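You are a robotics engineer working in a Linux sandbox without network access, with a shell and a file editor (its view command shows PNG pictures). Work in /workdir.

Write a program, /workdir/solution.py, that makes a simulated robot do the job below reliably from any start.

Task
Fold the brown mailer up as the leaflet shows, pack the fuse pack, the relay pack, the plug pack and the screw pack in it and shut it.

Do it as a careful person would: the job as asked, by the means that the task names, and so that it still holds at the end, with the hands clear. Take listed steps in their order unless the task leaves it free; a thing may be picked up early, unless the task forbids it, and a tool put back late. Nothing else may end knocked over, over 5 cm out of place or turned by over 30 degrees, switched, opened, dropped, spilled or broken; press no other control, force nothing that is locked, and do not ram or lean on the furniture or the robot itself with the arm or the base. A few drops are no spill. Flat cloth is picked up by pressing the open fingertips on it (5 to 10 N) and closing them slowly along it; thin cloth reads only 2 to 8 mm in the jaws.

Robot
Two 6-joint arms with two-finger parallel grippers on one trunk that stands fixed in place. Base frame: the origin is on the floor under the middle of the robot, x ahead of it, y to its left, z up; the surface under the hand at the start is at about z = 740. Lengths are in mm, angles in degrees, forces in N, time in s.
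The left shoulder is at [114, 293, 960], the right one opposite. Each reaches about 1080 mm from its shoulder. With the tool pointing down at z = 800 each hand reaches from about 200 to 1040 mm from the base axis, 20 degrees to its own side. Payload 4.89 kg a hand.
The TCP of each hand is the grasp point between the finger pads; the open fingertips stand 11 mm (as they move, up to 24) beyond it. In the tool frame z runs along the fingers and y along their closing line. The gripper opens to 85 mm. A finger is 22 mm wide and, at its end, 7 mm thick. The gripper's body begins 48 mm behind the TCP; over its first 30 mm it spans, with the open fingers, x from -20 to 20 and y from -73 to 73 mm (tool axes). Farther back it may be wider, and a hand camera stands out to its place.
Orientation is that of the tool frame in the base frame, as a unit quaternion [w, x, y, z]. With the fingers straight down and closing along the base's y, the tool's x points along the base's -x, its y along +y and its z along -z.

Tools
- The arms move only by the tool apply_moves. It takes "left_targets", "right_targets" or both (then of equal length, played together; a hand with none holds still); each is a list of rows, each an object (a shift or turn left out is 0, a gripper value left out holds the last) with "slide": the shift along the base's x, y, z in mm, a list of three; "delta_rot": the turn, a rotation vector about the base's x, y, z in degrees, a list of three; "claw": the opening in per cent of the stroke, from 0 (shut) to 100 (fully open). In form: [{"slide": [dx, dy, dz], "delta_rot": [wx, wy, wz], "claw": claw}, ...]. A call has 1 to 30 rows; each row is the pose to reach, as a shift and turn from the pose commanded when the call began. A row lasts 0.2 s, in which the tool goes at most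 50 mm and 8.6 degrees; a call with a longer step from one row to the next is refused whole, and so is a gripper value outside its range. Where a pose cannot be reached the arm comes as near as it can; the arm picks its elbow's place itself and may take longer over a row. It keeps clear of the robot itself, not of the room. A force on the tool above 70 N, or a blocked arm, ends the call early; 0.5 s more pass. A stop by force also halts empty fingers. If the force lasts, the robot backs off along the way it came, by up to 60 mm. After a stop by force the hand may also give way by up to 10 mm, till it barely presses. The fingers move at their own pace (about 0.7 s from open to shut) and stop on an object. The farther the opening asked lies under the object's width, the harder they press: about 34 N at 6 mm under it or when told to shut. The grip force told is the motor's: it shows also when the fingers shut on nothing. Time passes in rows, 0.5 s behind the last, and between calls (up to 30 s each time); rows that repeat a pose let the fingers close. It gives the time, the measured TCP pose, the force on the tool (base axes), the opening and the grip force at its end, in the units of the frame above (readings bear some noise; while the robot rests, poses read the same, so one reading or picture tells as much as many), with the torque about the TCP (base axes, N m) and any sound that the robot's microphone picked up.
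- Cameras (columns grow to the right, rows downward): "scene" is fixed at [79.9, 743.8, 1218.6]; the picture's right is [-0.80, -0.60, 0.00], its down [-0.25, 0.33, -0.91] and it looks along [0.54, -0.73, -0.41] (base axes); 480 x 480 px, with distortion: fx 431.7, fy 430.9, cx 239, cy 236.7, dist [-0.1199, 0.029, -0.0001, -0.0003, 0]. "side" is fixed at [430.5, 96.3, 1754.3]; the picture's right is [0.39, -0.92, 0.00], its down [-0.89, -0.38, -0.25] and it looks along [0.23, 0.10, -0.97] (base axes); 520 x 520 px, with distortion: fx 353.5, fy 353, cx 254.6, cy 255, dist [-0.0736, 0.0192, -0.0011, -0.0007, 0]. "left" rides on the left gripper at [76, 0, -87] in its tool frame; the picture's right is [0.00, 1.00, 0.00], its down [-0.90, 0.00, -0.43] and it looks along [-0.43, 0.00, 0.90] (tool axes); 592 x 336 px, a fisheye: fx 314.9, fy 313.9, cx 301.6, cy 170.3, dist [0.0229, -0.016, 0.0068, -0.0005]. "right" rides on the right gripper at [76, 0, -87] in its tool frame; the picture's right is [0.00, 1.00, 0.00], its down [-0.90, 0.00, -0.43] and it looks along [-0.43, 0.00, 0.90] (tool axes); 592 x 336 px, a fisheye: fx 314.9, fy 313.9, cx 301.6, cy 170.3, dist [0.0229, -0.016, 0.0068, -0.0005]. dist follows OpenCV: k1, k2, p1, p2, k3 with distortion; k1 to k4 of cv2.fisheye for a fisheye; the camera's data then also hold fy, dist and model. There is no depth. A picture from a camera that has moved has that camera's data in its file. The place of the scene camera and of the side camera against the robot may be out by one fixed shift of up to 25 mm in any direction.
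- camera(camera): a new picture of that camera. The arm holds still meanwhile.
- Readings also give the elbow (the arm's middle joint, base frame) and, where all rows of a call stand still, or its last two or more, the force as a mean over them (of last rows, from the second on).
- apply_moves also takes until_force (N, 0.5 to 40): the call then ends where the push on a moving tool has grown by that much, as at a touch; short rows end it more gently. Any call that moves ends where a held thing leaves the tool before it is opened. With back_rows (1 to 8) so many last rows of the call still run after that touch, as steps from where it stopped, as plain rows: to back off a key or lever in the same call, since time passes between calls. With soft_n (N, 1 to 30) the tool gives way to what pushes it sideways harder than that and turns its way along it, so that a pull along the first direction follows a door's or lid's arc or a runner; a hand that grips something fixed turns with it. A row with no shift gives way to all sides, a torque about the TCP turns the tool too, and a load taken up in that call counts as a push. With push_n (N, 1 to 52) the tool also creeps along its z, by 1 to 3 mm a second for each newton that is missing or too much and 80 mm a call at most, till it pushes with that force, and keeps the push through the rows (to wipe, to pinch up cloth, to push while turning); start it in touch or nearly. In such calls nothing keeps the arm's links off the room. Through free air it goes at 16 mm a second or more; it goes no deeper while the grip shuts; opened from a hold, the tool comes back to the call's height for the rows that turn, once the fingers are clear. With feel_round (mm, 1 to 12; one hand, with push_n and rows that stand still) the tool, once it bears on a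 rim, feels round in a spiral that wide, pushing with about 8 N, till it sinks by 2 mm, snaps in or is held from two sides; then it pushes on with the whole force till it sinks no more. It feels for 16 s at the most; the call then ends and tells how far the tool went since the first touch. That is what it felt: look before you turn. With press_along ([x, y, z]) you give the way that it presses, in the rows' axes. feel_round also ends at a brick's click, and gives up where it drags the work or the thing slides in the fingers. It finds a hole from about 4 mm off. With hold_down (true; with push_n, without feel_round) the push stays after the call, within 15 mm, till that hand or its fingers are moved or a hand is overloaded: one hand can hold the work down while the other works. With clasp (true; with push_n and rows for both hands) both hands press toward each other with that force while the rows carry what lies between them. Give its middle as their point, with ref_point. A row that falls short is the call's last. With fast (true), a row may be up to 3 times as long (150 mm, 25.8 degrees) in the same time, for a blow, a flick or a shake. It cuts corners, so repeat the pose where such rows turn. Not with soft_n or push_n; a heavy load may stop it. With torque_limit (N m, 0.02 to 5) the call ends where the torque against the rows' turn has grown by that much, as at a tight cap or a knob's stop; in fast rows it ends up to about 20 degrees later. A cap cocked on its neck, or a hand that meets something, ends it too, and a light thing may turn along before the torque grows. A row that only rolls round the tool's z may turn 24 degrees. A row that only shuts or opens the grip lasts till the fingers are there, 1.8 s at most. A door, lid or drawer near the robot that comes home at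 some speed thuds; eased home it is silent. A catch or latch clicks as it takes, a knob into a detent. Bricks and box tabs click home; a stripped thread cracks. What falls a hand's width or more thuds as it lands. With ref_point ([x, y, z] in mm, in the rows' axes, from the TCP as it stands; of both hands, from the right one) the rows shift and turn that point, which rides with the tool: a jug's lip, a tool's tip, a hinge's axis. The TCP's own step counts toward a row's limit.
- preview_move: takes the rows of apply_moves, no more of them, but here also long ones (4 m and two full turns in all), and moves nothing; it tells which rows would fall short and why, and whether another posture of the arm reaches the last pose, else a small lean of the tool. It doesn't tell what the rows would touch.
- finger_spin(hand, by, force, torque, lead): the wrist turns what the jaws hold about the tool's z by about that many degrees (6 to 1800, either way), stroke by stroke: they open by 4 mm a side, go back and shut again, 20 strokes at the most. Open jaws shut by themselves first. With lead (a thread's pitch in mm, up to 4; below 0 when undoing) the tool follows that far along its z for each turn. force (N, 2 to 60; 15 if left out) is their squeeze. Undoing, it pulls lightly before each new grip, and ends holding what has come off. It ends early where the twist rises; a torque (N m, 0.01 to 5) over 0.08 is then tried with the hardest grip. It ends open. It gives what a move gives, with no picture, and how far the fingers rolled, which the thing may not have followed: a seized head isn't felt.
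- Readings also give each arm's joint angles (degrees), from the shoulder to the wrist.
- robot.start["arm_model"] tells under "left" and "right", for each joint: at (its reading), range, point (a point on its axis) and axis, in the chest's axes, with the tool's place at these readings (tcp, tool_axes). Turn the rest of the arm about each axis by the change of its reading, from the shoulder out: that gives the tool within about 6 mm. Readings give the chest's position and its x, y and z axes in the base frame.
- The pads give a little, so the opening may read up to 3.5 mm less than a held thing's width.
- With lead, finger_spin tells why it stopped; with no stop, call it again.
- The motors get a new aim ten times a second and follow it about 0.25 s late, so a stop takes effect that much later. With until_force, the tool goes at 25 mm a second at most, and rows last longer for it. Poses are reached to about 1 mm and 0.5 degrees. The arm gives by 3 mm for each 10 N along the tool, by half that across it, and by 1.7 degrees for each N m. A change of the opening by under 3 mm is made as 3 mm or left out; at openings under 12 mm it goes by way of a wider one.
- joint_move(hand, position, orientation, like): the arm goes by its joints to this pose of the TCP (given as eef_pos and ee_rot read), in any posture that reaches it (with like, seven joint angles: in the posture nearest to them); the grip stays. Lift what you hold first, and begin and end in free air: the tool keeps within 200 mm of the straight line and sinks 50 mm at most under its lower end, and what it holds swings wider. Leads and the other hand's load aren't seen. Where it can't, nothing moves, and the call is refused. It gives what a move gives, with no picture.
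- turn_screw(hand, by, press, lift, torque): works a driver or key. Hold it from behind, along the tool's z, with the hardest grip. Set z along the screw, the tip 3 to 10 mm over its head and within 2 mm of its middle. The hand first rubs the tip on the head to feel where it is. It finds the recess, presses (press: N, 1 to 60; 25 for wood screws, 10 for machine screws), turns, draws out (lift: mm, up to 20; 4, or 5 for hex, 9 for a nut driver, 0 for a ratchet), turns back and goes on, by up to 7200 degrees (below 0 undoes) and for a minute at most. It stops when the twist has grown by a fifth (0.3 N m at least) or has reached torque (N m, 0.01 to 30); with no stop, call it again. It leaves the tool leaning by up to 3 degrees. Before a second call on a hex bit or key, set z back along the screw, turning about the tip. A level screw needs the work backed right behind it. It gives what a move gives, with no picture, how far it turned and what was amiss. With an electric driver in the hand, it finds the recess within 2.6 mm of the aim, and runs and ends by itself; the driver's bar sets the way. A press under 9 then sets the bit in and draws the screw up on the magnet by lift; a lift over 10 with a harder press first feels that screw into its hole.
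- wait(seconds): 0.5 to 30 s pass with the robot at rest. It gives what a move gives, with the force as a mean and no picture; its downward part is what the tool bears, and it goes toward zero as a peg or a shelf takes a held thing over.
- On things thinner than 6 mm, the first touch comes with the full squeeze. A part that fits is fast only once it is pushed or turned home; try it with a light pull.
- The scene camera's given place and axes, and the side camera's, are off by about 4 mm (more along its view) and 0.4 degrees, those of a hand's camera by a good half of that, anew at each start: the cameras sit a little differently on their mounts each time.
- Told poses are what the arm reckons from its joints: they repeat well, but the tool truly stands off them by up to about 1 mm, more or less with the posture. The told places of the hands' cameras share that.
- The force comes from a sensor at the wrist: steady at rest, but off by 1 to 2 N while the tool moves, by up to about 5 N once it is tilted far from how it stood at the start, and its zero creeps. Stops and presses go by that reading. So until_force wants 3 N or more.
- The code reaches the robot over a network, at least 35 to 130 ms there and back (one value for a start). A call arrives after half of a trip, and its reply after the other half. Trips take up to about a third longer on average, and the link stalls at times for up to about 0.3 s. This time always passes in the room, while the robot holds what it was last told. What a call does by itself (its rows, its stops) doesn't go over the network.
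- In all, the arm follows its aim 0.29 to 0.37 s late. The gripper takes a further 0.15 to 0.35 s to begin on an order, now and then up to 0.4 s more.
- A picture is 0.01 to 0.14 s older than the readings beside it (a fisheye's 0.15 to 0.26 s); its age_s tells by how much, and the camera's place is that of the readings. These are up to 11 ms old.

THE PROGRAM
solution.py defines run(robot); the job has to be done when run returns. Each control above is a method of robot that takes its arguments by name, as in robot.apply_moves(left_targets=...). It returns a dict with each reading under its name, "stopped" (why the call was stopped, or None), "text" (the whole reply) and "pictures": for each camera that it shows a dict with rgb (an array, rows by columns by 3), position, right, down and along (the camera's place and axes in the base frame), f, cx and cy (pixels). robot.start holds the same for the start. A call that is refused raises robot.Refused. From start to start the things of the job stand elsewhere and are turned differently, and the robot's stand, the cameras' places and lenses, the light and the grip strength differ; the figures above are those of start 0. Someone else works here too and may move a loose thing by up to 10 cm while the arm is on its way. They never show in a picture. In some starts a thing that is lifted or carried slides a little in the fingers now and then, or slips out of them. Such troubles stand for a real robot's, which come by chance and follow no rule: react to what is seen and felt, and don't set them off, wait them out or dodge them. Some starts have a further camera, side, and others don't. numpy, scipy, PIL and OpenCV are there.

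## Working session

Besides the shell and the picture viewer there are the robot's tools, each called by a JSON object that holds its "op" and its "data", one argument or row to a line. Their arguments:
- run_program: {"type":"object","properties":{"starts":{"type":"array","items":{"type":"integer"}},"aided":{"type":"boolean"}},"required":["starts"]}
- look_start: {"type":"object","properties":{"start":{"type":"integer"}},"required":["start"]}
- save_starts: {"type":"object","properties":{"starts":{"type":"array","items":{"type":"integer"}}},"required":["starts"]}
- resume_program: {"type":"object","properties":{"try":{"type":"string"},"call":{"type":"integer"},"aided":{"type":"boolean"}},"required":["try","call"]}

Start 0 reads:
t: 0.0
left_eef_pos: [543.7, 481.3, 986.5]
left_ee_rot: [0.0, 0.0, 1.0, 0.0]
left_contact_force: [0.0, 0.0, 0.0]
left_torque: [0.0, 0.0, 0.0]
left_finger_gap: 85.2
left_gripper_force: 0.1
left_joint angles: [-23.2, 1.2, 0.0, 112.2, 113.5, 90.0, -23.3]
left_elbow: [71.0, 417.0, 1385.0]
right_eef_pos: [627.7, -102.6, 997.4]
right_ee_rot: [0.0, 0.0, 1.0, 0.0]
right_contact_force: [0.0, 0.0, 0.0]
right_torque: [0.0, 0.0, 0.0]
right_finger_gap: 85.2
right_gripper_force: 0.1
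right_joint angles: [17.3, 22.3, 0.0, 84.6, 106.9, 90.0, 17.3]
right_elbow: [211.9, -364.9, 1353.0]
chest position: [-0.2, 0.2, 959.9]
chest axes: [[1.0, -0.0002, 0.0], [0.0002, 1.0, 0.0], [0.0, 0.0, 1.0]]
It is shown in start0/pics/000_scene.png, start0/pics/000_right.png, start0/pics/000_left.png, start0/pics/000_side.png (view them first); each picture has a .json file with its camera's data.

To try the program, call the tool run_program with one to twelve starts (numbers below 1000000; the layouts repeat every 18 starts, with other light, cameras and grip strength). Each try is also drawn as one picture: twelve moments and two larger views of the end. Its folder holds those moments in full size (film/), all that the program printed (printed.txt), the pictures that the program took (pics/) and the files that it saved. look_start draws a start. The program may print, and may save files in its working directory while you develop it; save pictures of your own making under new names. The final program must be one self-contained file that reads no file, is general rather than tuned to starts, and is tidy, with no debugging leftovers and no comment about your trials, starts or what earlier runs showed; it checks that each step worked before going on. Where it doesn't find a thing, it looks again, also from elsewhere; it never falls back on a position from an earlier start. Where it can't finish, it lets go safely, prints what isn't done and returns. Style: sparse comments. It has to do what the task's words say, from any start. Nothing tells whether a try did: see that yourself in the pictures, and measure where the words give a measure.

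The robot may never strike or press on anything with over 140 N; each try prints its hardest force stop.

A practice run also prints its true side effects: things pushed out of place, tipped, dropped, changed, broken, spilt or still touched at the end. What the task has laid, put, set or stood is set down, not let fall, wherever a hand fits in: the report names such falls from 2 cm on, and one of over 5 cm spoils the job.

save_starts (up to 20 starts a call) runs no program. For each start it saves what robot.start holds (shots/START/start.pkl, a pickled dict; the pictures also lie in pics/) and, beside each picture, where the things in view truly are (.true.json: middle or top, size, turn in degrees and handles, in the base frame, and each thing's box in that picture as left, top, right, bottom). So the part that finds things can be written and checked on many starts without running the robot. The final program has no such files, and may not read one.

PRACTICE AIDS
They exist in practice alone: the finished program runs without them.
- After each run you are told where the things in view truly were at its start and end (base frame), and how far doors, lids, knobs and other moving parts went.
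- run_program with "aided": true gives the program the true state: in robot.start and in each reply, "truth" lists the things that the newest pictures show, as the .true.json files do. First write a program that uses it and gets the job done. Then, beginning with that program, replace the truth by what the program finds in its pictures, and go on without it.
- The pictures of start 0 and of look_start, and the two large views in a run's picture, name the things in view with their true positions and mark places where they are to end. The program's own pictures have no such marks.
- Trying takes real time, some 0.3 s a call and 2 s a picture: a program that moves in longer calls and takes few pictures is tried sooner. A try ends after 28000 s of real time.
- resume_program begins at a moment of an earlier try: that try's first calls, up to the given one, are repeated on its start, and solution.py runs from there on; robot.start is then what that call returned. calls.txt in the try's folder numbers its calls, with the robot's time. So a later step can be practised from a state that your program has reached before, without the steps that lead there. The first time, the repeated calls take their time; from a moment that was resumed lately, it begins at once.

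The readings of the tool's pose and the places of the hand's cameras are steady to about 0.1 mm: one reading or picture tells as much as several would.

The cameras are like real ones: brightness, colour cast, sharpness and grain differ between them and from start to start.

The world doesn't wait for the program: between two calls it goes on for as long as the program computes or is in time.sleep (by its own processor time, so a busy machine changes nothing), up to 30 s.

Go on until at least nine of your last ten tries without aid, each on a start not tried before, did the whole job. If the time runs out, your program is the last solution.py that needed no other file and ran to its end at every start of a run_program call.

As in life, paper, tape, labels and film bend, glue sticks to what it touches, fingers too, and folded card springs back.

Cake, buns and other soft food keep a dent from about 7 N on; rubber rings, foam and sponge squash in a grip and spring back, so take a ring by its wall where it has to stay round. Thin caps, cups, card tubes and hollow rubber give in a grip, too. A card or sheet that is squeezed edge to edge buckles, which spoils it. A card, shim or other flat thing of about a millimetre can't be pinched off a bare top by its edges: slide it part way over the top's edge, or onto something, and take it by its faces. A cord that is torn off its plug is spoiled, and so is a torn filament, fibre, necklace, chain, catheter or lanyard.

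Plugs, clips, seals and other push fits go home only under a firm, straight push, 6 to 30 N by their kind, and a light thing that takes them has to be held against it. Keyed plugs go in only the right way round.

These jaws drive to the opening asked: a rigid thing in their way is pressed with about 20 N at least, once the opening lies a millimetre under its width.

```bash
cd /workdir; ls -laR . | head -50; cat start0/pics/*.json; nproc; free -g; python3 -c "import numpy, scipy, cv2, PIL; print(numpy.__version__, scipy.__version__, cv2.__version__, PIL.__version__)"
```

```text
.:
total 16
drwxr-xr-x  4 agent agent 4096 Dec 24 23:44 .
drwxr-xr-x 22 root  root  4096 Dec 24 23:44 ..
drwxr-xr-x  2 agent agent 4096 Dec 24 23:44 pics
drwxr-xr-x  3 agent agent 4096 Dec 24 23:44 start0

./pics:
total 8
drwxr-xr-x 2 agent agent 4096 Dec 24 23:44 .
drwxr-xr-x 4 agent agent 4096 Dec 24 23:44 ..

./start0:
total 12
drwxr-xr-x 3 agent agent 4096 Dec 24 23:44 .
drwxr-xr-x 4 agent agent 4096 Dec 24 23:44 ..
drwxr-xr-x 2 agent agent 4096 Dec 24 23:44 pics

./start0/pics:
total 1292
drwxr-xr-x 2 agent agent   4096 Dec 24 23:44 .
drwxr-xr-x 3 agent agent   4096 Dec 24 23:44 ..
-rw-r--r-- 1 agent agent    271 Jan  1  1970 000_left.json
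-rw-r--r-- 1 agent agent 284146 Jan  1  1970 000_left.png
-rw-r--r-- 1 agent agent    272 Jan  1  1970 000_right.json
-rw-r--r-- 1 agent agent 267507 Jan  1  1970 000_right.png
-rw-r--r-- 1 agent agent    275 Jan  1  1970 000_scene.json
-rw-r--r-- 1 agent agent 326705 Jan  1  1970 000_scene.png
-rw-r--r-- 1 agent agent    275 Jan  1  1970 000_side.json
-rw-r--r-- 1 agent agent 413280 Jan  1  1970 000_side.png
{"position": [467.9, 481.5, 1073.2], "right": [-0.0003, 1.0, -0.0022], "down": [0.9022, 0.0013, 0.4314], "along": [0.4314, -0.0019, -0.9022], "f": 314.9, "cx": 301.6, "cy": 170.3, "fy": 313.9, "dist": [0.0229, -0.016, 0.0068, -0.0005], "model": "fisheye", "age_s": 0.205}{"position": [551.9, -102.2, 1084.4], "right": [-0.0009, 1.0, -0.0012], "down": [0.9021, 0.0014, 0.4314], "along": [0.4314, -0.0007, -0.9021], "f": 314.9, "cx": 301.6, "cy": 170.3, "fy": 313.9, "dist": [0.0229, -0.016, 0.0068, -0.0005], "model": "fisheye", "age_s": 0.186}{"position": [79.9, 743.8, 1218.6], "right": [-0.8033, -0.5955, 0.0], "down": [-0.2461, 0.3319, -0.9106], "along": [0.5423, -0.7315, -0.4132], "f": 431.7, "cx": 239.0, "cy": 236.7, "fy": 430.9, "dist": [-0.1199, 0.029, -0.0001, -0.0003, 0], "model": "radial", "age_s": 0.053}{"position": [430.5, 96.3, 1754.3], "right": [0.3901, -0.9208, 0.0], "down": [-0.8908, -0.3775, -0.2529], "along": [0.2328, 0.0986, -0.9675], "f": 353.5, "cx": 254.6, "cy": 255.0, "fy": 353.0, "dist": [-0.0736, 0.0192, -0.0011, -0.0007, 0], "model": "radial", "age_s": 0.052}2
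               total        used        free      shared  buff/cache   available
Mem:               3           0           3           0           0           3
Swap:              0           0           0
2.3.5 1.16.1 4.12.0 12.3.0
```

View /workdir/start0/pics/000_scene.png

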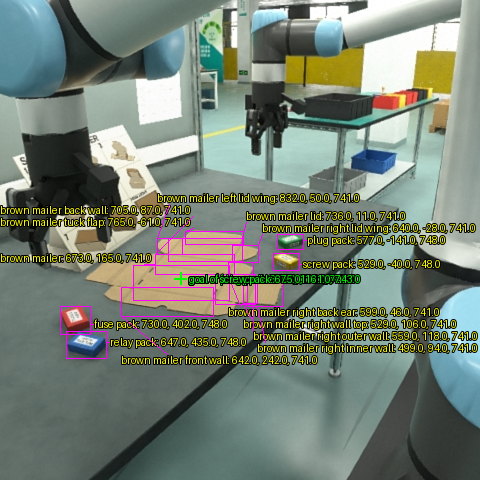

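View /workdir/start0/pics/000_side.png

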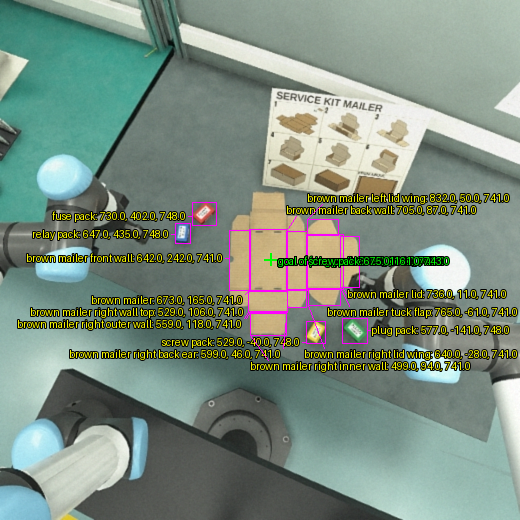

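View /workdir/start0/pics/000_right.png

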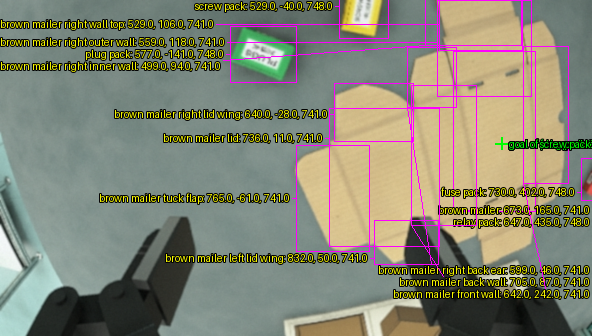

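View /workdir/start0/pics/000_left.png

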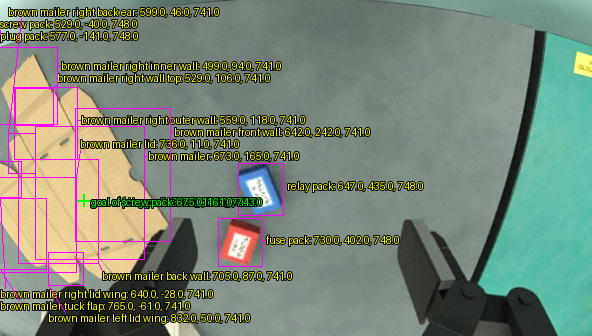

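{"op": "save_starts", "data": {
  "starts": [0,1,2,3,4,5,6,7,8,9,10,11,12,13,14,15,16,17]
}}

```text
shots/0: start.pkl, pics/000_scene.true.json, pics/000_right.true.json, pics/000_left.true.json, pics/000_side.true.json
shots/1: start.pkl, pics/000_scene.true.json, pics/000_right.true.json, pics/000_left.true.json, pics/000_side.true.json
shots/2: start.pkl, pics/000_scene.true.json, pics/000_right.true.json, pics/000_left.true.json, pics/000_side.true.json
shots/3: start.pkl, pics/000_scene.true.json, pics/000_right.true.json, pics/000_left.true.json, pics/000_side.true.json
shots/4: start.pkl, pics/000_scene.true.json, pics/000_right.true.json, pics/000_left.true.json, pics/000_side.true.json
shots/5: start.pkl, pics/000_scene.true.json, pics/000_right.true.json, pics/000_left.true.json, pics/000_side.true.json
shots/6: start.pkl, pics/000_scene.true.json, pics/000_right.true.json, pics/000_left.true.json, pics/000_side.true.json
shots/7: start.pkl, pics/000_scene.true.json, pics/000_right.true.json, pics/000_left.true.json, pics/000_side.true.json
shots/8: start.pkl, pics/000_scene.true.json, pics/000_right.true.json, pics/000_left.true.json, pics/000_side.true.json
shots/9: start.pkl, pics/000_scene.true.json, pics/000_right.true.json, pics/000_left.true.json, pics/000_side.true.json
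shots/10: start.pkl, pics/000_scene.true.json, pics/000_right.true.json, pics/000_left.true.json, pics/000_side.true.json
shots/11: start.pkl, pics/000_scene.true.json, pics/000_right.true.json, pics/000_left.true.json, pics/000_side.true.json
shots/12: start.pkl, pics/000_scene.true.json, pics/000_right.true.json, pics/000_left.true.json, pics/000_side.true.json
shots/13: start.pkl, pics/000_scene.true.json, pics/000_right.true.json, pics/000_left.true.json, pics/000_side.true.json
shots/14: start.pkl, pics/000_scene.true.json, pics/000_right.true.json, pics/000_left.true.json, pics/000_side.true.json
shots/15: start.pkl, pics/000_scene.true.json, pics/000_right.true.json, pics/000_left.true.json, pics/000_side.true.json
shots/16: start.pkl, pics/000_scene.true.json, pics/000_right.true.json, pics/000_left.true.json, pics/000_side.true.json
shots/17: start.pkl, pics/000_scene.true.json, pics/000_right.true.json, pics/000_left.true.json, pics/000_side.true.json
```

```bash
cd /workdir; ls shots/0 shots/0/pics; cat shots/0/pics/000_side.true.json; python3 -c "
import pickle
d=pickle.load(open('shots/0/start.pkl','rb'))
for k,v in d.items():
    if k=='pictures':
        for c,p in v.items(): print(c,{a:(b if a!='rgb' else b.shape) for a,b in p.items()})
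    else: print(k,':',v)
"
```

```text
shots/0:
pics
start.pkl

shots/0/pics:
000_left.json
000_left.png
000_left.true.json
000_right.json
000_right.png
000_right.true.json
000_scene.json
000_scene.png
000_scene.true.json
000_side.json
000_side.png
000_side.true.json
{"time_s": 0.0, "things": [{"name": "brown mailer", "centre": [673.0, 165.0, 741.0], "size": [186.0, 108.0, 3.0], "yaw": -158.0, "tilt": 0, "foot_top_z": [740.0, 743.0], "box": [249, 229, 287, 291]}, {"name": "fuse pack", "centre": [730.0, 402.0, 748.0], "size": [60.0, 40.0, 17.0], "yaw": -20.0, "tilt": 0, "foot_top_z": [740.0, 757.0], "box": [192, 202, 216, 225]}, {"name": "brown mailer inside", "top": [675.0, 161.0, 743.0], "size": [142.0, 81.0], "yaw": -158.0}, {"name": "relay pack", "centre": [647.0, 435.0, 748.0], "size": [56.0, 36.0, 17.0], "yaw": 19.0, "tilt": 0, "foot_top_z": [740.0, 757.0], "box": [175, 223, 190, 243]}, {"name": "plug pack", "centre": [577.0, -141.0, 748.0], "size": [58.0, 38.0, 17.0], "yaw": -113.0, "tilt": 0, "foot_top_z": [740.0, 757.0], "box": [342, 318, 367, 343]}, {"name": "screw pack", "centre": [529.0, -40.0, 748.0], "size": [52.0, 34.0, 17.0], "yaw": 171.0, "tilt": 0, "foot_top_z": [740.0, 757.0], "box": [306, 321, 325, 343]}, {"name": "brown mailer right lid wing", "centre": [640.0, -28.0, 741.0], "handles": [[625.0, -46.0, 741.0]], "moves": "turns", "axis": [-0.38, 0.93, 0.0], "pivot": [659.0, -18.0, 741.0], "now": 0.0, "shut_open": [90.0, 0.0], "box": [308, 288, 340, 305]}, {"name": "brown mailer tuck flap", "centre": [765.0, -61.0, 741.0], "handles": [[772.0, -78.0, 741.0]], "moves": "turns", "axis": [-0.93, -0.38, 0.0], "pivot": [756.0, -37.0, 741.0], "now": -0.0, "shut_open": [90.0, 0.0], "box": [340, 236, 359, 287]}, {"name": "brown mailer right back ear", "centre":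 [599.0, 46.0, 741.0], "handles": [[581.0, 42.0, 741.0]], "moves": "turns", "axis": [-0.38, 0.93, 0.0], "pivot": [622.0, 53.0, 741.0], "now": 0.0, "shut_open": [90.0, 0.0], "box": [287, 289, 306, 307]}, {"name": "brown mailer lid", "centre": [736.0, 11.0, 741.0], "moves": "turns", "axis": [-0.93, -0.38, 0.0], "pivot": [716.0, 60.0, 741.0], "now": -0.0, "shut_open": [90.0, 0.0], "box": [306, 234, 343, 289]}, {"name": "brown mailer back wall", "centre": [705.0, 87.0, 741.0], "moves": "turns", "axis": [-0.93, -0.38, 0.0], "pivot": [694.0, 115.0, 741.0], "now": -0.0, "shut_open": [90.0, 0.0], "box": [286, 231, 307, 290]}, {"name": "brown mailer right wall top", "centre": [529.0, 106.0, 741.0], "moves": "turns", "axis": [-0.38, 0.93, 0.0], "pivot": [532.0, 107.0, 741.0], "now": 0.0, "shut_open": [90.0, 0.0], "box": [250, 311, 286, 313]}, {"name": "brown mailer right outer wall", "centre": [559.0, 118.0, 741.0], "moves": "turns", "axis": [-0.38, 0.93, 0.0], "pivot": [587.0, 129.0, 741.0], "now": -0.0, "shut_open": [90.0, 0.0], "box": [248, 290, 287, 312]}, {"name": "brown mailer right inner wall", "centre": [499.0, 94.0, 741.0], "handles": [[479.0, 86.0, 741.0]], "moves": "turns", "axis": [-0.38, 0.93, 0.0], "pivot": [526.0, 105.0, 741.0], "now": 0.0, "shut_open": [90.0, 0.0], "box": [250, 313, 286, 335]}, {"name": "brown mailer front wall", "centre": [642.0, 242.0, 741.0], "moves": "turns", "axis": [0.93, 0.38, 0.0], "pivot": [653.0, 215.0, 741.0], "now": 0.0, "shut_open": [90.0, 0.0], "box": [229, 230, 250, 290]}, {"name": "brown mailer left lid wing", "centre": [832.0, 50.0, 741.0], "handles": [[855.0, 48.0, 741.0]], "moves": "turns", "axis": [0.38, -0.93, 0.0], "pivot": [811.0, 44.0, 741.0], "now": 0.0, "shut_open": [90.0, 0.0], "box": [307, 219, 338, 235]}]}stopped : None
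text : t: 0.0
left_eef_pos: [543.7, 481.3, 986.5]
left_ee_rot: [0.0, 0.0, 1.0, 0.0]
left_contact_force: [0.0, 0.0, 0.0]
left_torque: [0.0, 0.0, 0.0]
left_finger_gap: 85.2
left_gripper_force: 0.1
left_joint angles: [-23.2, 1.2, 0.0, 112.2, 113.5, 90.0, -23.3]
left_elbow: [71.0, 417.0, 1385.0]
right_eef_pos: [627.7, -102.6, 997.4]
right_ee_rot: [0.0, 0.0, 1.0, 0.0]
right_contact_force: [0.0, 0.0, 0.0]
right_torque: [0.0, 0.0, 0.0]
right_finger_gap: 85.2
right_gripper_force: 0.1
right_joint angles: [17.3, 22.3, 0.0, 84.6, 106.9, 90.0, 17.3]
right_elbow: [211.9, -364.9, 1353.0]
chest position: [-0.2, 0.2, 959.9]
chest axes: [[1.0, -0.0002, 0.0], [0.0002, 1.0, 0.0], [0.0, 0.0, 1.0]]
t : 0.0
left_eef_pos : [543.7, 481.3, 986.5]
left_ee_rot : [0.0, 0.0, 1.0, 0.0]
left_contact_force : [0.0, 0.0, 0.0]
left_torque : [0.0, 0.0, 0.0]
left_finger_gap : 85.2
left_gripper_force : 0.1
left_joint angles : [-23.2, 1.2, 0.0, 112.2, 113.5, 90.0, -23.3]
left_elbow : [71.0, 417.0, 1385.0]
right_eef_pos : [627.7, -102.6, 997.4]
right_ee_rot : [0.0, 0.0, 1.0, 0.0]
right_contact_force : [0.0, 0.0, 0.0]
right_torque : [0.0, 0.0, 0.0]
right_finger_gap : 85.2
right_gripper_force : 0.1
right_joint angles : [17.3, 22.3, 0.0, 84.6, 106.9, 90.0, 17.3]
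right_elbow : [211.9, -364.9, 1353.0]
chest position : [-0.2, 0.2, 959.9]
chest axes : [[1.0, -0.0002, 0.0], [0.0002, 1.0, 0.0], [0.0, 0.0, 1.0]]
scene {'position': array([  79.9,  743.8, 1218.6]), 'right': array([-0.8033, -0.5955,  0.    ]), 'down': array([-0.2461,  0.3319, -0.9106]), 'along': array([ 0.5423, -0.7315, -0.4132]), 'f': 431.7, 'cx': 239.0, 'cy': 236.7, 'fy': 430.9, 'dist': array([-1.199e-01,  2.900e-02, -1.000e-04, -3.000e-04,  0.000e+00]), 'model': 'radial', 'age_s': 0.053, 'rgb': (480, 480, 3)}
right {'position': array([ 551.9, -102.2, 1084.4]), 'right': array([-9.0e-04,  1.0e+00, -1.2e-03]), 'down': array([0.9021, 0.0014, 0.4314]), 'along': array([ 4.314e-01, -7.000e-04, -9.021e-01]), 'f': 314.9, 'cx': 301.6, 'cy': 170.3, 'fy': 313.9, 'dist': array([ 0.0229, -0.016 ,  0.0068, -0.0005]), 'model': 'fisheye', 'age_s': 0.186, 'rgb': (336, 592, 3)}
left {'position': array([ 467.9,  481.5, 1073.2]), 'right': array([-3.0e-04,  1.0e+00, -2.2e-03]), 'down': array([0.9022, 0.0013, 0.4314]), 'along': array([ 0.4314, -0.0019, -0.9022]), 'f': 314.9, 'cx': 301.6, 'cy': 170.3, 'fy': 313.9, 'dist': array([ 0.0229, -0.016 ,  0.0068, -0.0005]), 'model': 'fisheye', 'age_s': 0.205, 'rgb': (336, 592, 3)}
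side {'position': array([ 430.5,   96.3, 1754.3]), 'right': array([ 0.3901, -0.9208,  0.    ]), 'down': array([-0.8908, -0.3775, -0.2529]), 'along': array([ 0.2328,  0.0986, -0.9675]), 'f': 353.5, 'cx': 254.6, 'cy': 255.0, 'fy': 353.0, 'dist': array([-0.0736,  0.0192, -0.0011, -0.0007,  0.    ]), 'model': 'radial', 'age_s': 0.052, 'rgb': (520, 520, 3)}
arm_model : {'left': {'at': [-23.23, 1.23, 0.0, 112.24, 113.45, 89.98, -23.26], 'range': [[-170.0, 170.0], [-95.0, 112.0], [0.0, 0.0], [2.0, 164.0], [-66.0, 273.0], [-170.0, 170.0], [-175.0, 175.0]], 'point': [[60.0, 420.0, 0.0], [114.4, 293.2, 0.0], [114.4, 293.2, 0.0], [71.1, 417.2, 424.9], [401.6, 559.0, 268.8], [451.7, 442.3, 268.8], [543.5, 481.7, 168.8]], 'axis': [[0.0, 0.0, -1.0], [-0.3944, 0.9189, 0.0], [0.0, 0.0, 0.0], [-0.3944, 0.9189, 0.0], [0.3944, -0.9189, 0.0], [0.9189, 0.3944, -0.0002], [0.0001, 0.0004, 1.0]], 'slides': [False, False, False, False, False, False, False], 'tcp': [543.5, 481.6, 26.8], 'tool_axes': [[-1.0, 0.0006, 0.0001], [0.0006, 1.0, -0.0004], [-0.0001, -0.0004, -1.0]]}, 'right': {'at': [17.32, 22.3, 0.0, 84.59, 106.9, 89.98, 17.32], 'range': [[-170.0, 170.0], [-95.0, 112.0], [0.0, 0.0], [2.0, 164.0], [-66.0, 273.0], [-170.0, 170.0], [-175.0, 175.0]], 'point': [[60.0, -420.0, 0.0], [18.9, -288.3, 0.0], [18.9, -288.3, 0.0], [211.9, -365.3, 393.2], [570.0, -253.6, 279.3], [532.1, -132.4, 279.3], [627.6, -102.6, 179.4]], 'axis': [[0.0, 0.0, 1.0], [-0.2977, 0.9547, 0.0], [0.0, 0.0, 0.0], [-0.2977, 0.9547, 0.0], [0.2977, -0.9547, 0.0], [-0.9547, -0.2977, -0.0002], [0.0001, 0.0004, -1.0]], 'slides': [False, False, False, False, False, False, False], 'tcp': [627.6, -102.5, 37.3], 'tool_axes': [[-1.0, 0.0001, -0.0001], [0.0001, 1.0, 0.0004], [0.0001, 0.0004, -1.0]]}}
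```

```bash
cd /workdir; mkdir -p dev; cat > dev/summ.py <<'E'
import json,pickle,glob,numpy as np
for s in range(18):
    d=pickle.load(open(f'shots/{s}/start.pkl','rb'))
    T={}
    for f in glob.glob(f'shots/{s}/pics/*.true.json'):
        for t in json.load(open(f))['things']: T[t['name']]=t
    print('==',s,list(d['pictures']),d['left_eef_pos'],d['right_eef_pos'], d['chest position'])
    for n,t in T.items():
        if 'moves' not in t: print('   ',n,t.get('centre',t.get('top')),t['size'],t['yaw'])
E
python3 dev/summ.py
python3 -c "
from PIL import Image
im=Image.open('shots/0/pics/000_side.png').crop((160,70,450,360)).resize((1160,1160),Image.LANCZOS); im.save('dev/a.png')
"
```

```text
== 0 ['scene', 'right', 'left', 'side'] [543.7, 481.3, 986.5] [627.7, -102.6, 997.4] [-0.2, 0.2, 959.9]
    brown mailer [673.0, 165.0, 741.0] [186.0, 108.0, 3.0] -158.0
    fuse pack [730.0, 402.0, 748.0] [60.0, 40.0, 17.0] -20.0
    brown mailer inside [675.0, 161.0, 743.0] [142.0, 81.0] -158.0
    relay pack [647.0, 435.0, 748.0] [56.0, 36.0, 17.0] 19.0
    plug pack [577.0, -141.0, 748.0] [58.0, 38.0, 17.0] -113.0
    screw pack [529.0, -40.0, 748.0] [52.0, 34.0, 17.0] 171.0
== 1 ['scene', 'right', 'left', 'side'] [647.3, 262.8, 1005.5] [625.5, -260.9, 990.8] [-0.3, 0.1, 960.1]
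    brown mailer [616.0, 5.0, 741.0] [186.0, 108.0, 3.0] -178.0
    fuse pack [524.0, 243.0, 748.0] [60.0, 40.0, 17.0] -22.0
    brown mailer inside [616.0, 1.0, 743.0] [142.0, 81.0] -178.0
    relay pack [605.0, 209.0, 748.0] [56.0, 36.0, 17.0] -85.0
    plug pack [595.0, -318.0, 748.0] [58.0, 38.0, 17.0] 100.0
    screw pack [591.0, -455.0, 748.0] [52.0, 34.0, 17.0] -178.0
== 2 ['scene', 'right', 'left', 'side'] [523.0, 349.6, 1027.8] [638.5, -147.9, 1058.8] [0.1, 0.2, 960.0]
    brown mailer [701.0, 125.0, 741.0] [186.0, 108.0, 3.0] 72.0
    fuse pack [581.0, 393.0, 748.0] [60.0, 40.0, 17.0] 90.0
    brown mailer inside [697.0, 126.0, 743.0] [142.0, 81.0] 72.0
    relay pack [884.0, 254.0, 748.0] [56.0, 36.0, 17.0] -3.0
    plug pack [648.0, -163.0, 748.0] [58.0, 38.0, 17.0] 154.0
    screw pack [786.0, -308.0, 748.0] [52.0, 34.0, 17.0] 68.0
== 3 ['scene', 'right', 'left', 'side'] [640.3, 325.6, 1060.6] [670.2, -290.8, 1044.6] [0.1, -0.1, 960.1]
    brown mailer [625.0, -15.0, 741.0] [186.0, 108.0, 3.0] -94.0
    fuse pack [843.0, 255.0, 748.0] [60.0, 40.0, 17.0] -179.0
    brown mailer inside [629.0, -15.0, 743.0] [142.0, 81.0] -94.0
    relay pack [616.0, 426.0, 748.0] [56.0, 36.0, 17.0] -138.0
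    plug pack [555.0, -277.0, 748.0] [58.0, 38.0, 17.0] 125.0
    screw pack [650.0, -330.0, 748.0] [52.0, 34.0, 17.0] -116.0
== 4 ['scene', 'right', 'left', 'side'] [541.5, 308.7, 1013.2] [531.7, -177.9, 1079.0] [-0.3, 0.1, 960.0]
    brown mailer [662.0, 66.0, 741.0] [186.0, 108.0, 3.0] -97.0
    fuse pack [841.0, 418.0, 748.0] [60.0, 40.0, 17.0] 15.0
    brown mailer inside [666.0, 66.0, 743.0] [142.0, 81.0] -97.0
    relay pack [913.0, 209.0, 748.0] [56.0, 36.0, 17.0] 177.0
    plug pack [801.0, -347.0, 748.0] [58.0, 38.0, 17.0] -170.0
    screw pack [813.0, -182.0, 748.0] [52.0, 34.0, 17.0] -115.0
== 5 ['scene', 'right', 'left', 'side'] [535.5, 296.6, 1048.0] [586.0, -186.1, 1055.0] [-0.0, -0.0, 960.1]
    brown mailer [555.0, 29.0, 741.0] [186.0, 108.0, 3.0] -102.0
    fuse pack [754.0, 226.0, 748.0] [60.0, 40.0, 17.0] 51.0
    brown mailer inside [559.0, 28.0, 743.0] [142.0, 81.0] -102.0
    relay pack [556.0, 334.0, 748.0] [56.0, 36.0, 17.0] 33.0
    plug pack [646.0, -271.0, 748.0] [58.0, 38.0, 17.0] -40.0
    screw pack [726.0, -318.0, 748.0] [52.0, 34.0, 17.0] 177.0
== 6 ['scene', 'right', 'left', 'side'] [630.5, 204.1, 1024.3] [522.1, -204.4, 1077.0] [-0.0, -0.0, 960.0]
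    brown mailer [784.0, -13.0, 741.0] [186.0, 108.0, 3.0] 58.0
    fuse pack [624.0, 381.0, 748.0] [60.0, 40.0, 17.0] 34.0
    brown mailer inside [780.0, -11.0, 743.0] [142.0, 81.0] 58.0
    relay pack [823.0, 240.0, 748.0] [56.0, 36.0, 17.0] 78.0
    plug pack [652.0, -387.0, 748.0] [58.0, 38.0, 17.0] -59.0
    screw pack [713.0, -273.0, 748.0] [52.0, 34.0, 17.0] 105.0
== 7 ['scene', 'right', 'left', 'side'] [568.3, 184.4, 974.4] [721.9, -363.6, 981.8] [0.2, 0.0, 960.1]
    brown mailer [672.0, -105.0, 741.0] [186.0, 108.0, 3.0] -101.0
    fuse pack [725.0, 246.0, 748.0] [60.0, 40.0, 17.0] 56.0
    brown mailer inside [676.0, -106.0, 743.0] [142.0, 81.0] -101.0
    relay pack [617.0, 216.0, 748.0] [56.0, 36.0, 17.0] -22.0
    plug pack [683.0, -497.0, 748.0] [58.0, 38.0, 17.0] -88.0
    screw pack [924.0, -302.0, 748.0] [52.0, 34.0, 17.0] -106.0
== 8 ['scene', 'right', 'left', 'side'] [623.0, 185.7, 1043.2] [594.6, -324.9, 1055.6] [0.0, -0.2, 960.0]
    brown mailer [721.0, -82.0, 741.0] [186.0, 108.0, 3.0] -112.0
    fuse pack [921.0, 130.0, 748.0] [60.0, 40.0, 17.0] 10.0
    brown mailer inside [725.0, -83.0, 743.0] [142.0, 81.0] -112.0
    relay pack [594.0, 290.0, 748.0] [56.0, 36.0, 17.0] 127.0
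    plug pack [743.0, -308.0, 748.0] [58.0, 38.0, 17.0] 120.0
    screw pack [684.0, -434.0, 748.0] [52.0, 34.0, 17.0] 5.0
== 9 ['scene', 'right', 'left', 'side'] [579.0, 374.7, 987.9] [546.3, -125.7, 982.1] [-0.1, -0.0, 960.1]
    brown mailer [563.0, 103.0, 741.0] [186.0, 108.0, 3.0] -113.0
    fuse pack [601.0, 422.0, 748.0] [60.0, 40.0, 17.0] 176.0
    brown mailer inside [566.0, 102.0, 743.0] [142.0, 81.0] -113.0
    relay pack [730.0, 314.0, 748.0] [56.0, 36.0, 17.0] 90.0
    plug pack [602.0, -226.0, 748.0] [58.0, 38.0, 17.0] -131.0
    screw pack [627.0, -142.0, 748.0] [52.0, 34.0, 17.0] 125.0
== 10 ['scene', 'right', 'left', 'side'] [558.9, 326.7, 1033.2] [555.4, -77.9, 1060.9] [0.0, 0.1, 959.9]
    brown mailer [602.0, 111.0, 741.0] [186.0, 108.0, 3.0] -55.0
    fuse pack [535.0, 393.0, 748.0] [60.0, 40.0, 17.0] 96.0
    brown mailer inside [606.0, 113.0, 743.0] [142.0, 81.0] -55.0
    relay pack [716.0, 461.0, 748.0] [56.0, 36.0, 17.0] -135.0
    plug pack [553.0, -189.0, 748.0] [58.0, 38.0, 17.0] -100.0
    screw pack [690.0, -242.0, 748.0] [52.0, 34.0, 17.0] -61.0
== 11 ['scene', 'right', 'left', 'side'] [644.1, 183.5, 993.9] [598.0, -354.7, 972.5] [-0.2, -0.1, 959.9]
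    brown mailer [496.0, -71.0, 741.0] [186.0, 108.0, 3.0] -98.0
    fuse pack [501.0, 215.0, 748.0] [60.0, 40.0, 17.0] 23.0
    brown mailer inside [500.0, -72.0, 743.0] [142.0, 81.0] -98.0
    relay pack [730.0, 155.0, 748.0] [56.0, 36.0, 17.0] -130.0
    plug pack [553.0, -350.0, 748.0] [58.0, 38.0, 17.0] 0.0
    screw pack [736.0, -233.0, 748.0] [52.0, 34.0, 17.0] -122.0
== 12 ['scene', 'right', 'left', 'side'] [625.6, 231.9, 1037.2] [702.2, -298.6, 1031.0] [0.2, -0.0, 960.0]
    brown mailer [821.0, -45.0, 741.0] [186.0, 108.0, 3.0] 108.0
    fuse pack [706.0, 236.0, 748.0] [60.0, 40.0, 17.0] -27.0
    brown mailer inside [818.0, -46.0, 743.0] [142.0, 81.0] 108.0
    relay pack [686.0, 317.0, 748.0] [56.0, 36.0, 17.0] -168.0
    plug pack [874.0, -356.0, 748.0] [58.0, 38.0, 17.0] 54.0
    screw pack [683.0, -304.0, 748.0] [52.0, 34.0, 17.0] -148.0
== 13 ['scene', 'right', 'left', 'side'] [560.8, 288.6, 982.5] [655.5, -284.6, 1027.5] [-0.1, -0.0, 960.0]
    brown mailer [734.0, -22.0, 741.0] [186.0, 108.0, 3.0] -99.0
    fuse pack [741.0, 449.0, 748.0] [60.0, 40.0, 17.0] 168.0
    brown mailer inside [737.0, -23.0, 743.0] [142.0, 81.0] -99.0
    relay pack [629.0, 275.0, 748.0] [56.0, 36.0, 17.0] 103.0
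    plug pack [644.0, -278.0, 748.0] [58.0, 38.0, 17.0] 118.0
    screw pack [981.0, -196.0, 748.0] [52.0, 34.0, 17.0] -16.0
== 14 ['scene', 'right', 'left', 'side'] [526.5, 191.6, 995.9] [515.2, -222.9, 1019.7] [0.1, 0.1, 960.1]
    brown mailer [595.0, -6.0, 741.0] [186.0, 108.0, 3.0] -69.0
    fuse pack [473.0, 277.0, 748.0] [60.0, 40.0, 17.0] 43.0
    brown mailer inside [598.0, -4.0, 743.0] [142.0, 81.0] -69.0
    relay pack [524.0, 370.0, 748.0] [56.0, 36.0, 17.0] 46.0
    plug pack [467.0, -149.0, 748.0] [58.0, 38.0, 17.0] -80.0
    screw pack [638.0, -314.0, 748.0] [52.0, 34.0, 17.0] -15.0
== 15 ['scene', 'right', 'left', 'side'] [669.3, 189.3, 1046.5] [645.7, -338.8, 999.0] [-0.1, 0.1, 960.0]
    brown mailer [582.0, -37.0, 741.0] [186.0, 108.0, 3.0] -95.0
    fuse pack [725.0, 245.0, 748.0] [60.0, 40.0, 17.0] -85.0
    brown mailer inside [586.0, -38.0, 743.0] [142.0, 81.0] -95.0
    relay pack [742.0, 168.0, 748.0] [56.0, 36.0, 17.0] -168.0
    plug pack [636.0, -408.0, 748.0] [58.0, 38.0, 17.0] -126.0
    screw pack [736.0, -233.0, 748.0] [52.0, 34.0, 17.0] -72.0
== 16 ['scene', 'right', 'left', 'side'] [569.8, 246.5, 1081.9] [617.1, -267.4, 1065.6] [-0.0, -0.1, 960.0]
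    brown mailer [812.0, -57.0, 741.0] [186.0, 108.0, 3.0] 74.0
    fuse pack [550.0, 203.0, 748.0] [60.0, 40.0, 17.0] 59.0
    brown mailer inside [808.0, -55.0, 743.0] [142.0, 81.0] 74.0
    relay pack [824.0, 231.0, 748.0] [56.0, 36.0, 17.0] 13.0
    plug pack [594.0, -241.0, 748.0] [58.0, 38.0, 17.0] 154.0
    screw pack [628.0, -437.0, 748.0] [52.0, 34.0, 17.0] -165.0
== 17 ['scene', 'right', 'left', 'side'] [648.6, 337.7, 986.3] [674.7, -219.2, 1003.6] [-0.0, -0.0, 960.2]
    brown mailer [696.0, 132.0, 741.0] [186.0, 108.0, 3.0] 0.0
    fuse pack [708.0, 526.0, 748.0] [60.0, 40.0, 17.0] 122.0
    brown mailer inside [696.0, 136.0, 743.0] [142.0, 81.0] 0.0
    relay pack [886.0, 366.0, 748.0] [56.0, 36.0, 17.0] 163.0
    plug pack [673.0, -192.0, 748.0] [58.0, 38.0, 17.0] 179.0
    screw pack [803.0, -197.0, 748.0] [52.0, 34.0, 17.0] 87.0
```

View /workdir/dev/a.png

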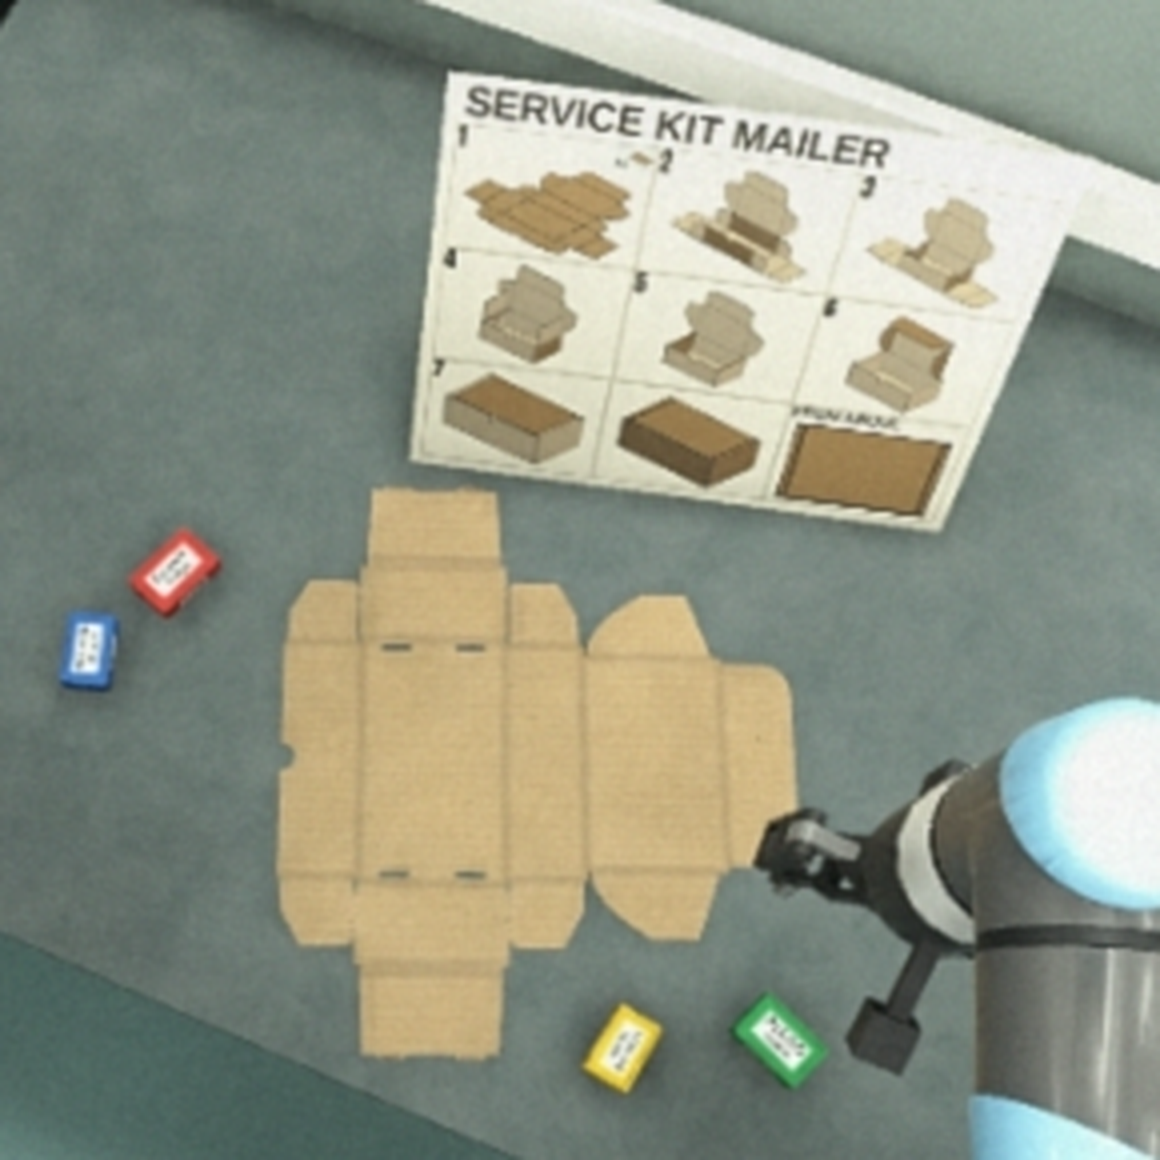

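```bash
cd /workdir; python3 -c "
from PIL import Image, ImageDraw
for k in range(2):
    W=Image.new('RGB',(1560,1560))
    for i in range(9):
        s=k*9+i
        im=Image.open(f'shots/{s}/pics/000_side.png').convert('RGB'); ImageDraw.Draw(im).text((5,5),str(s),fill=(255,0,0),font_size=30)
        W.paste(im,((i%3)*520,(i//3)*520))
    W.save(f'dev/m{k}.png')
"
python3 - <<'E'
import json,glob
names=set()
for s in range(18):
    for f in glob.glob(f'/workdir/shots/{s}/pics/*.true.json'):
        for t in json.load(open(f))['things']: names.add(t['name'])
print(names)
E
```

```text
{'relay pack', 'brown mailer left outer wall', 'brown mailer inside', 'brown mailer left lid wing', 'brown mailer', 'fuse pack', 'brown mailer right lid wing', 'brown mailer tuck flap', 'brown mailer left back ear', 'brown mailer left inner wall', 'brown mailer right outer wall', 'brown mailer left wall top', 'brown mailer back wall', 'brown mailer lid', 'brown mailer right back ear', 'brown mailer front wall', 'brown mailer right wall top', 'plug pack', 'screw pack', 'brown mailer right inner wall', 'brown mailer right front ear', 'brown mailer left front ear'}
```

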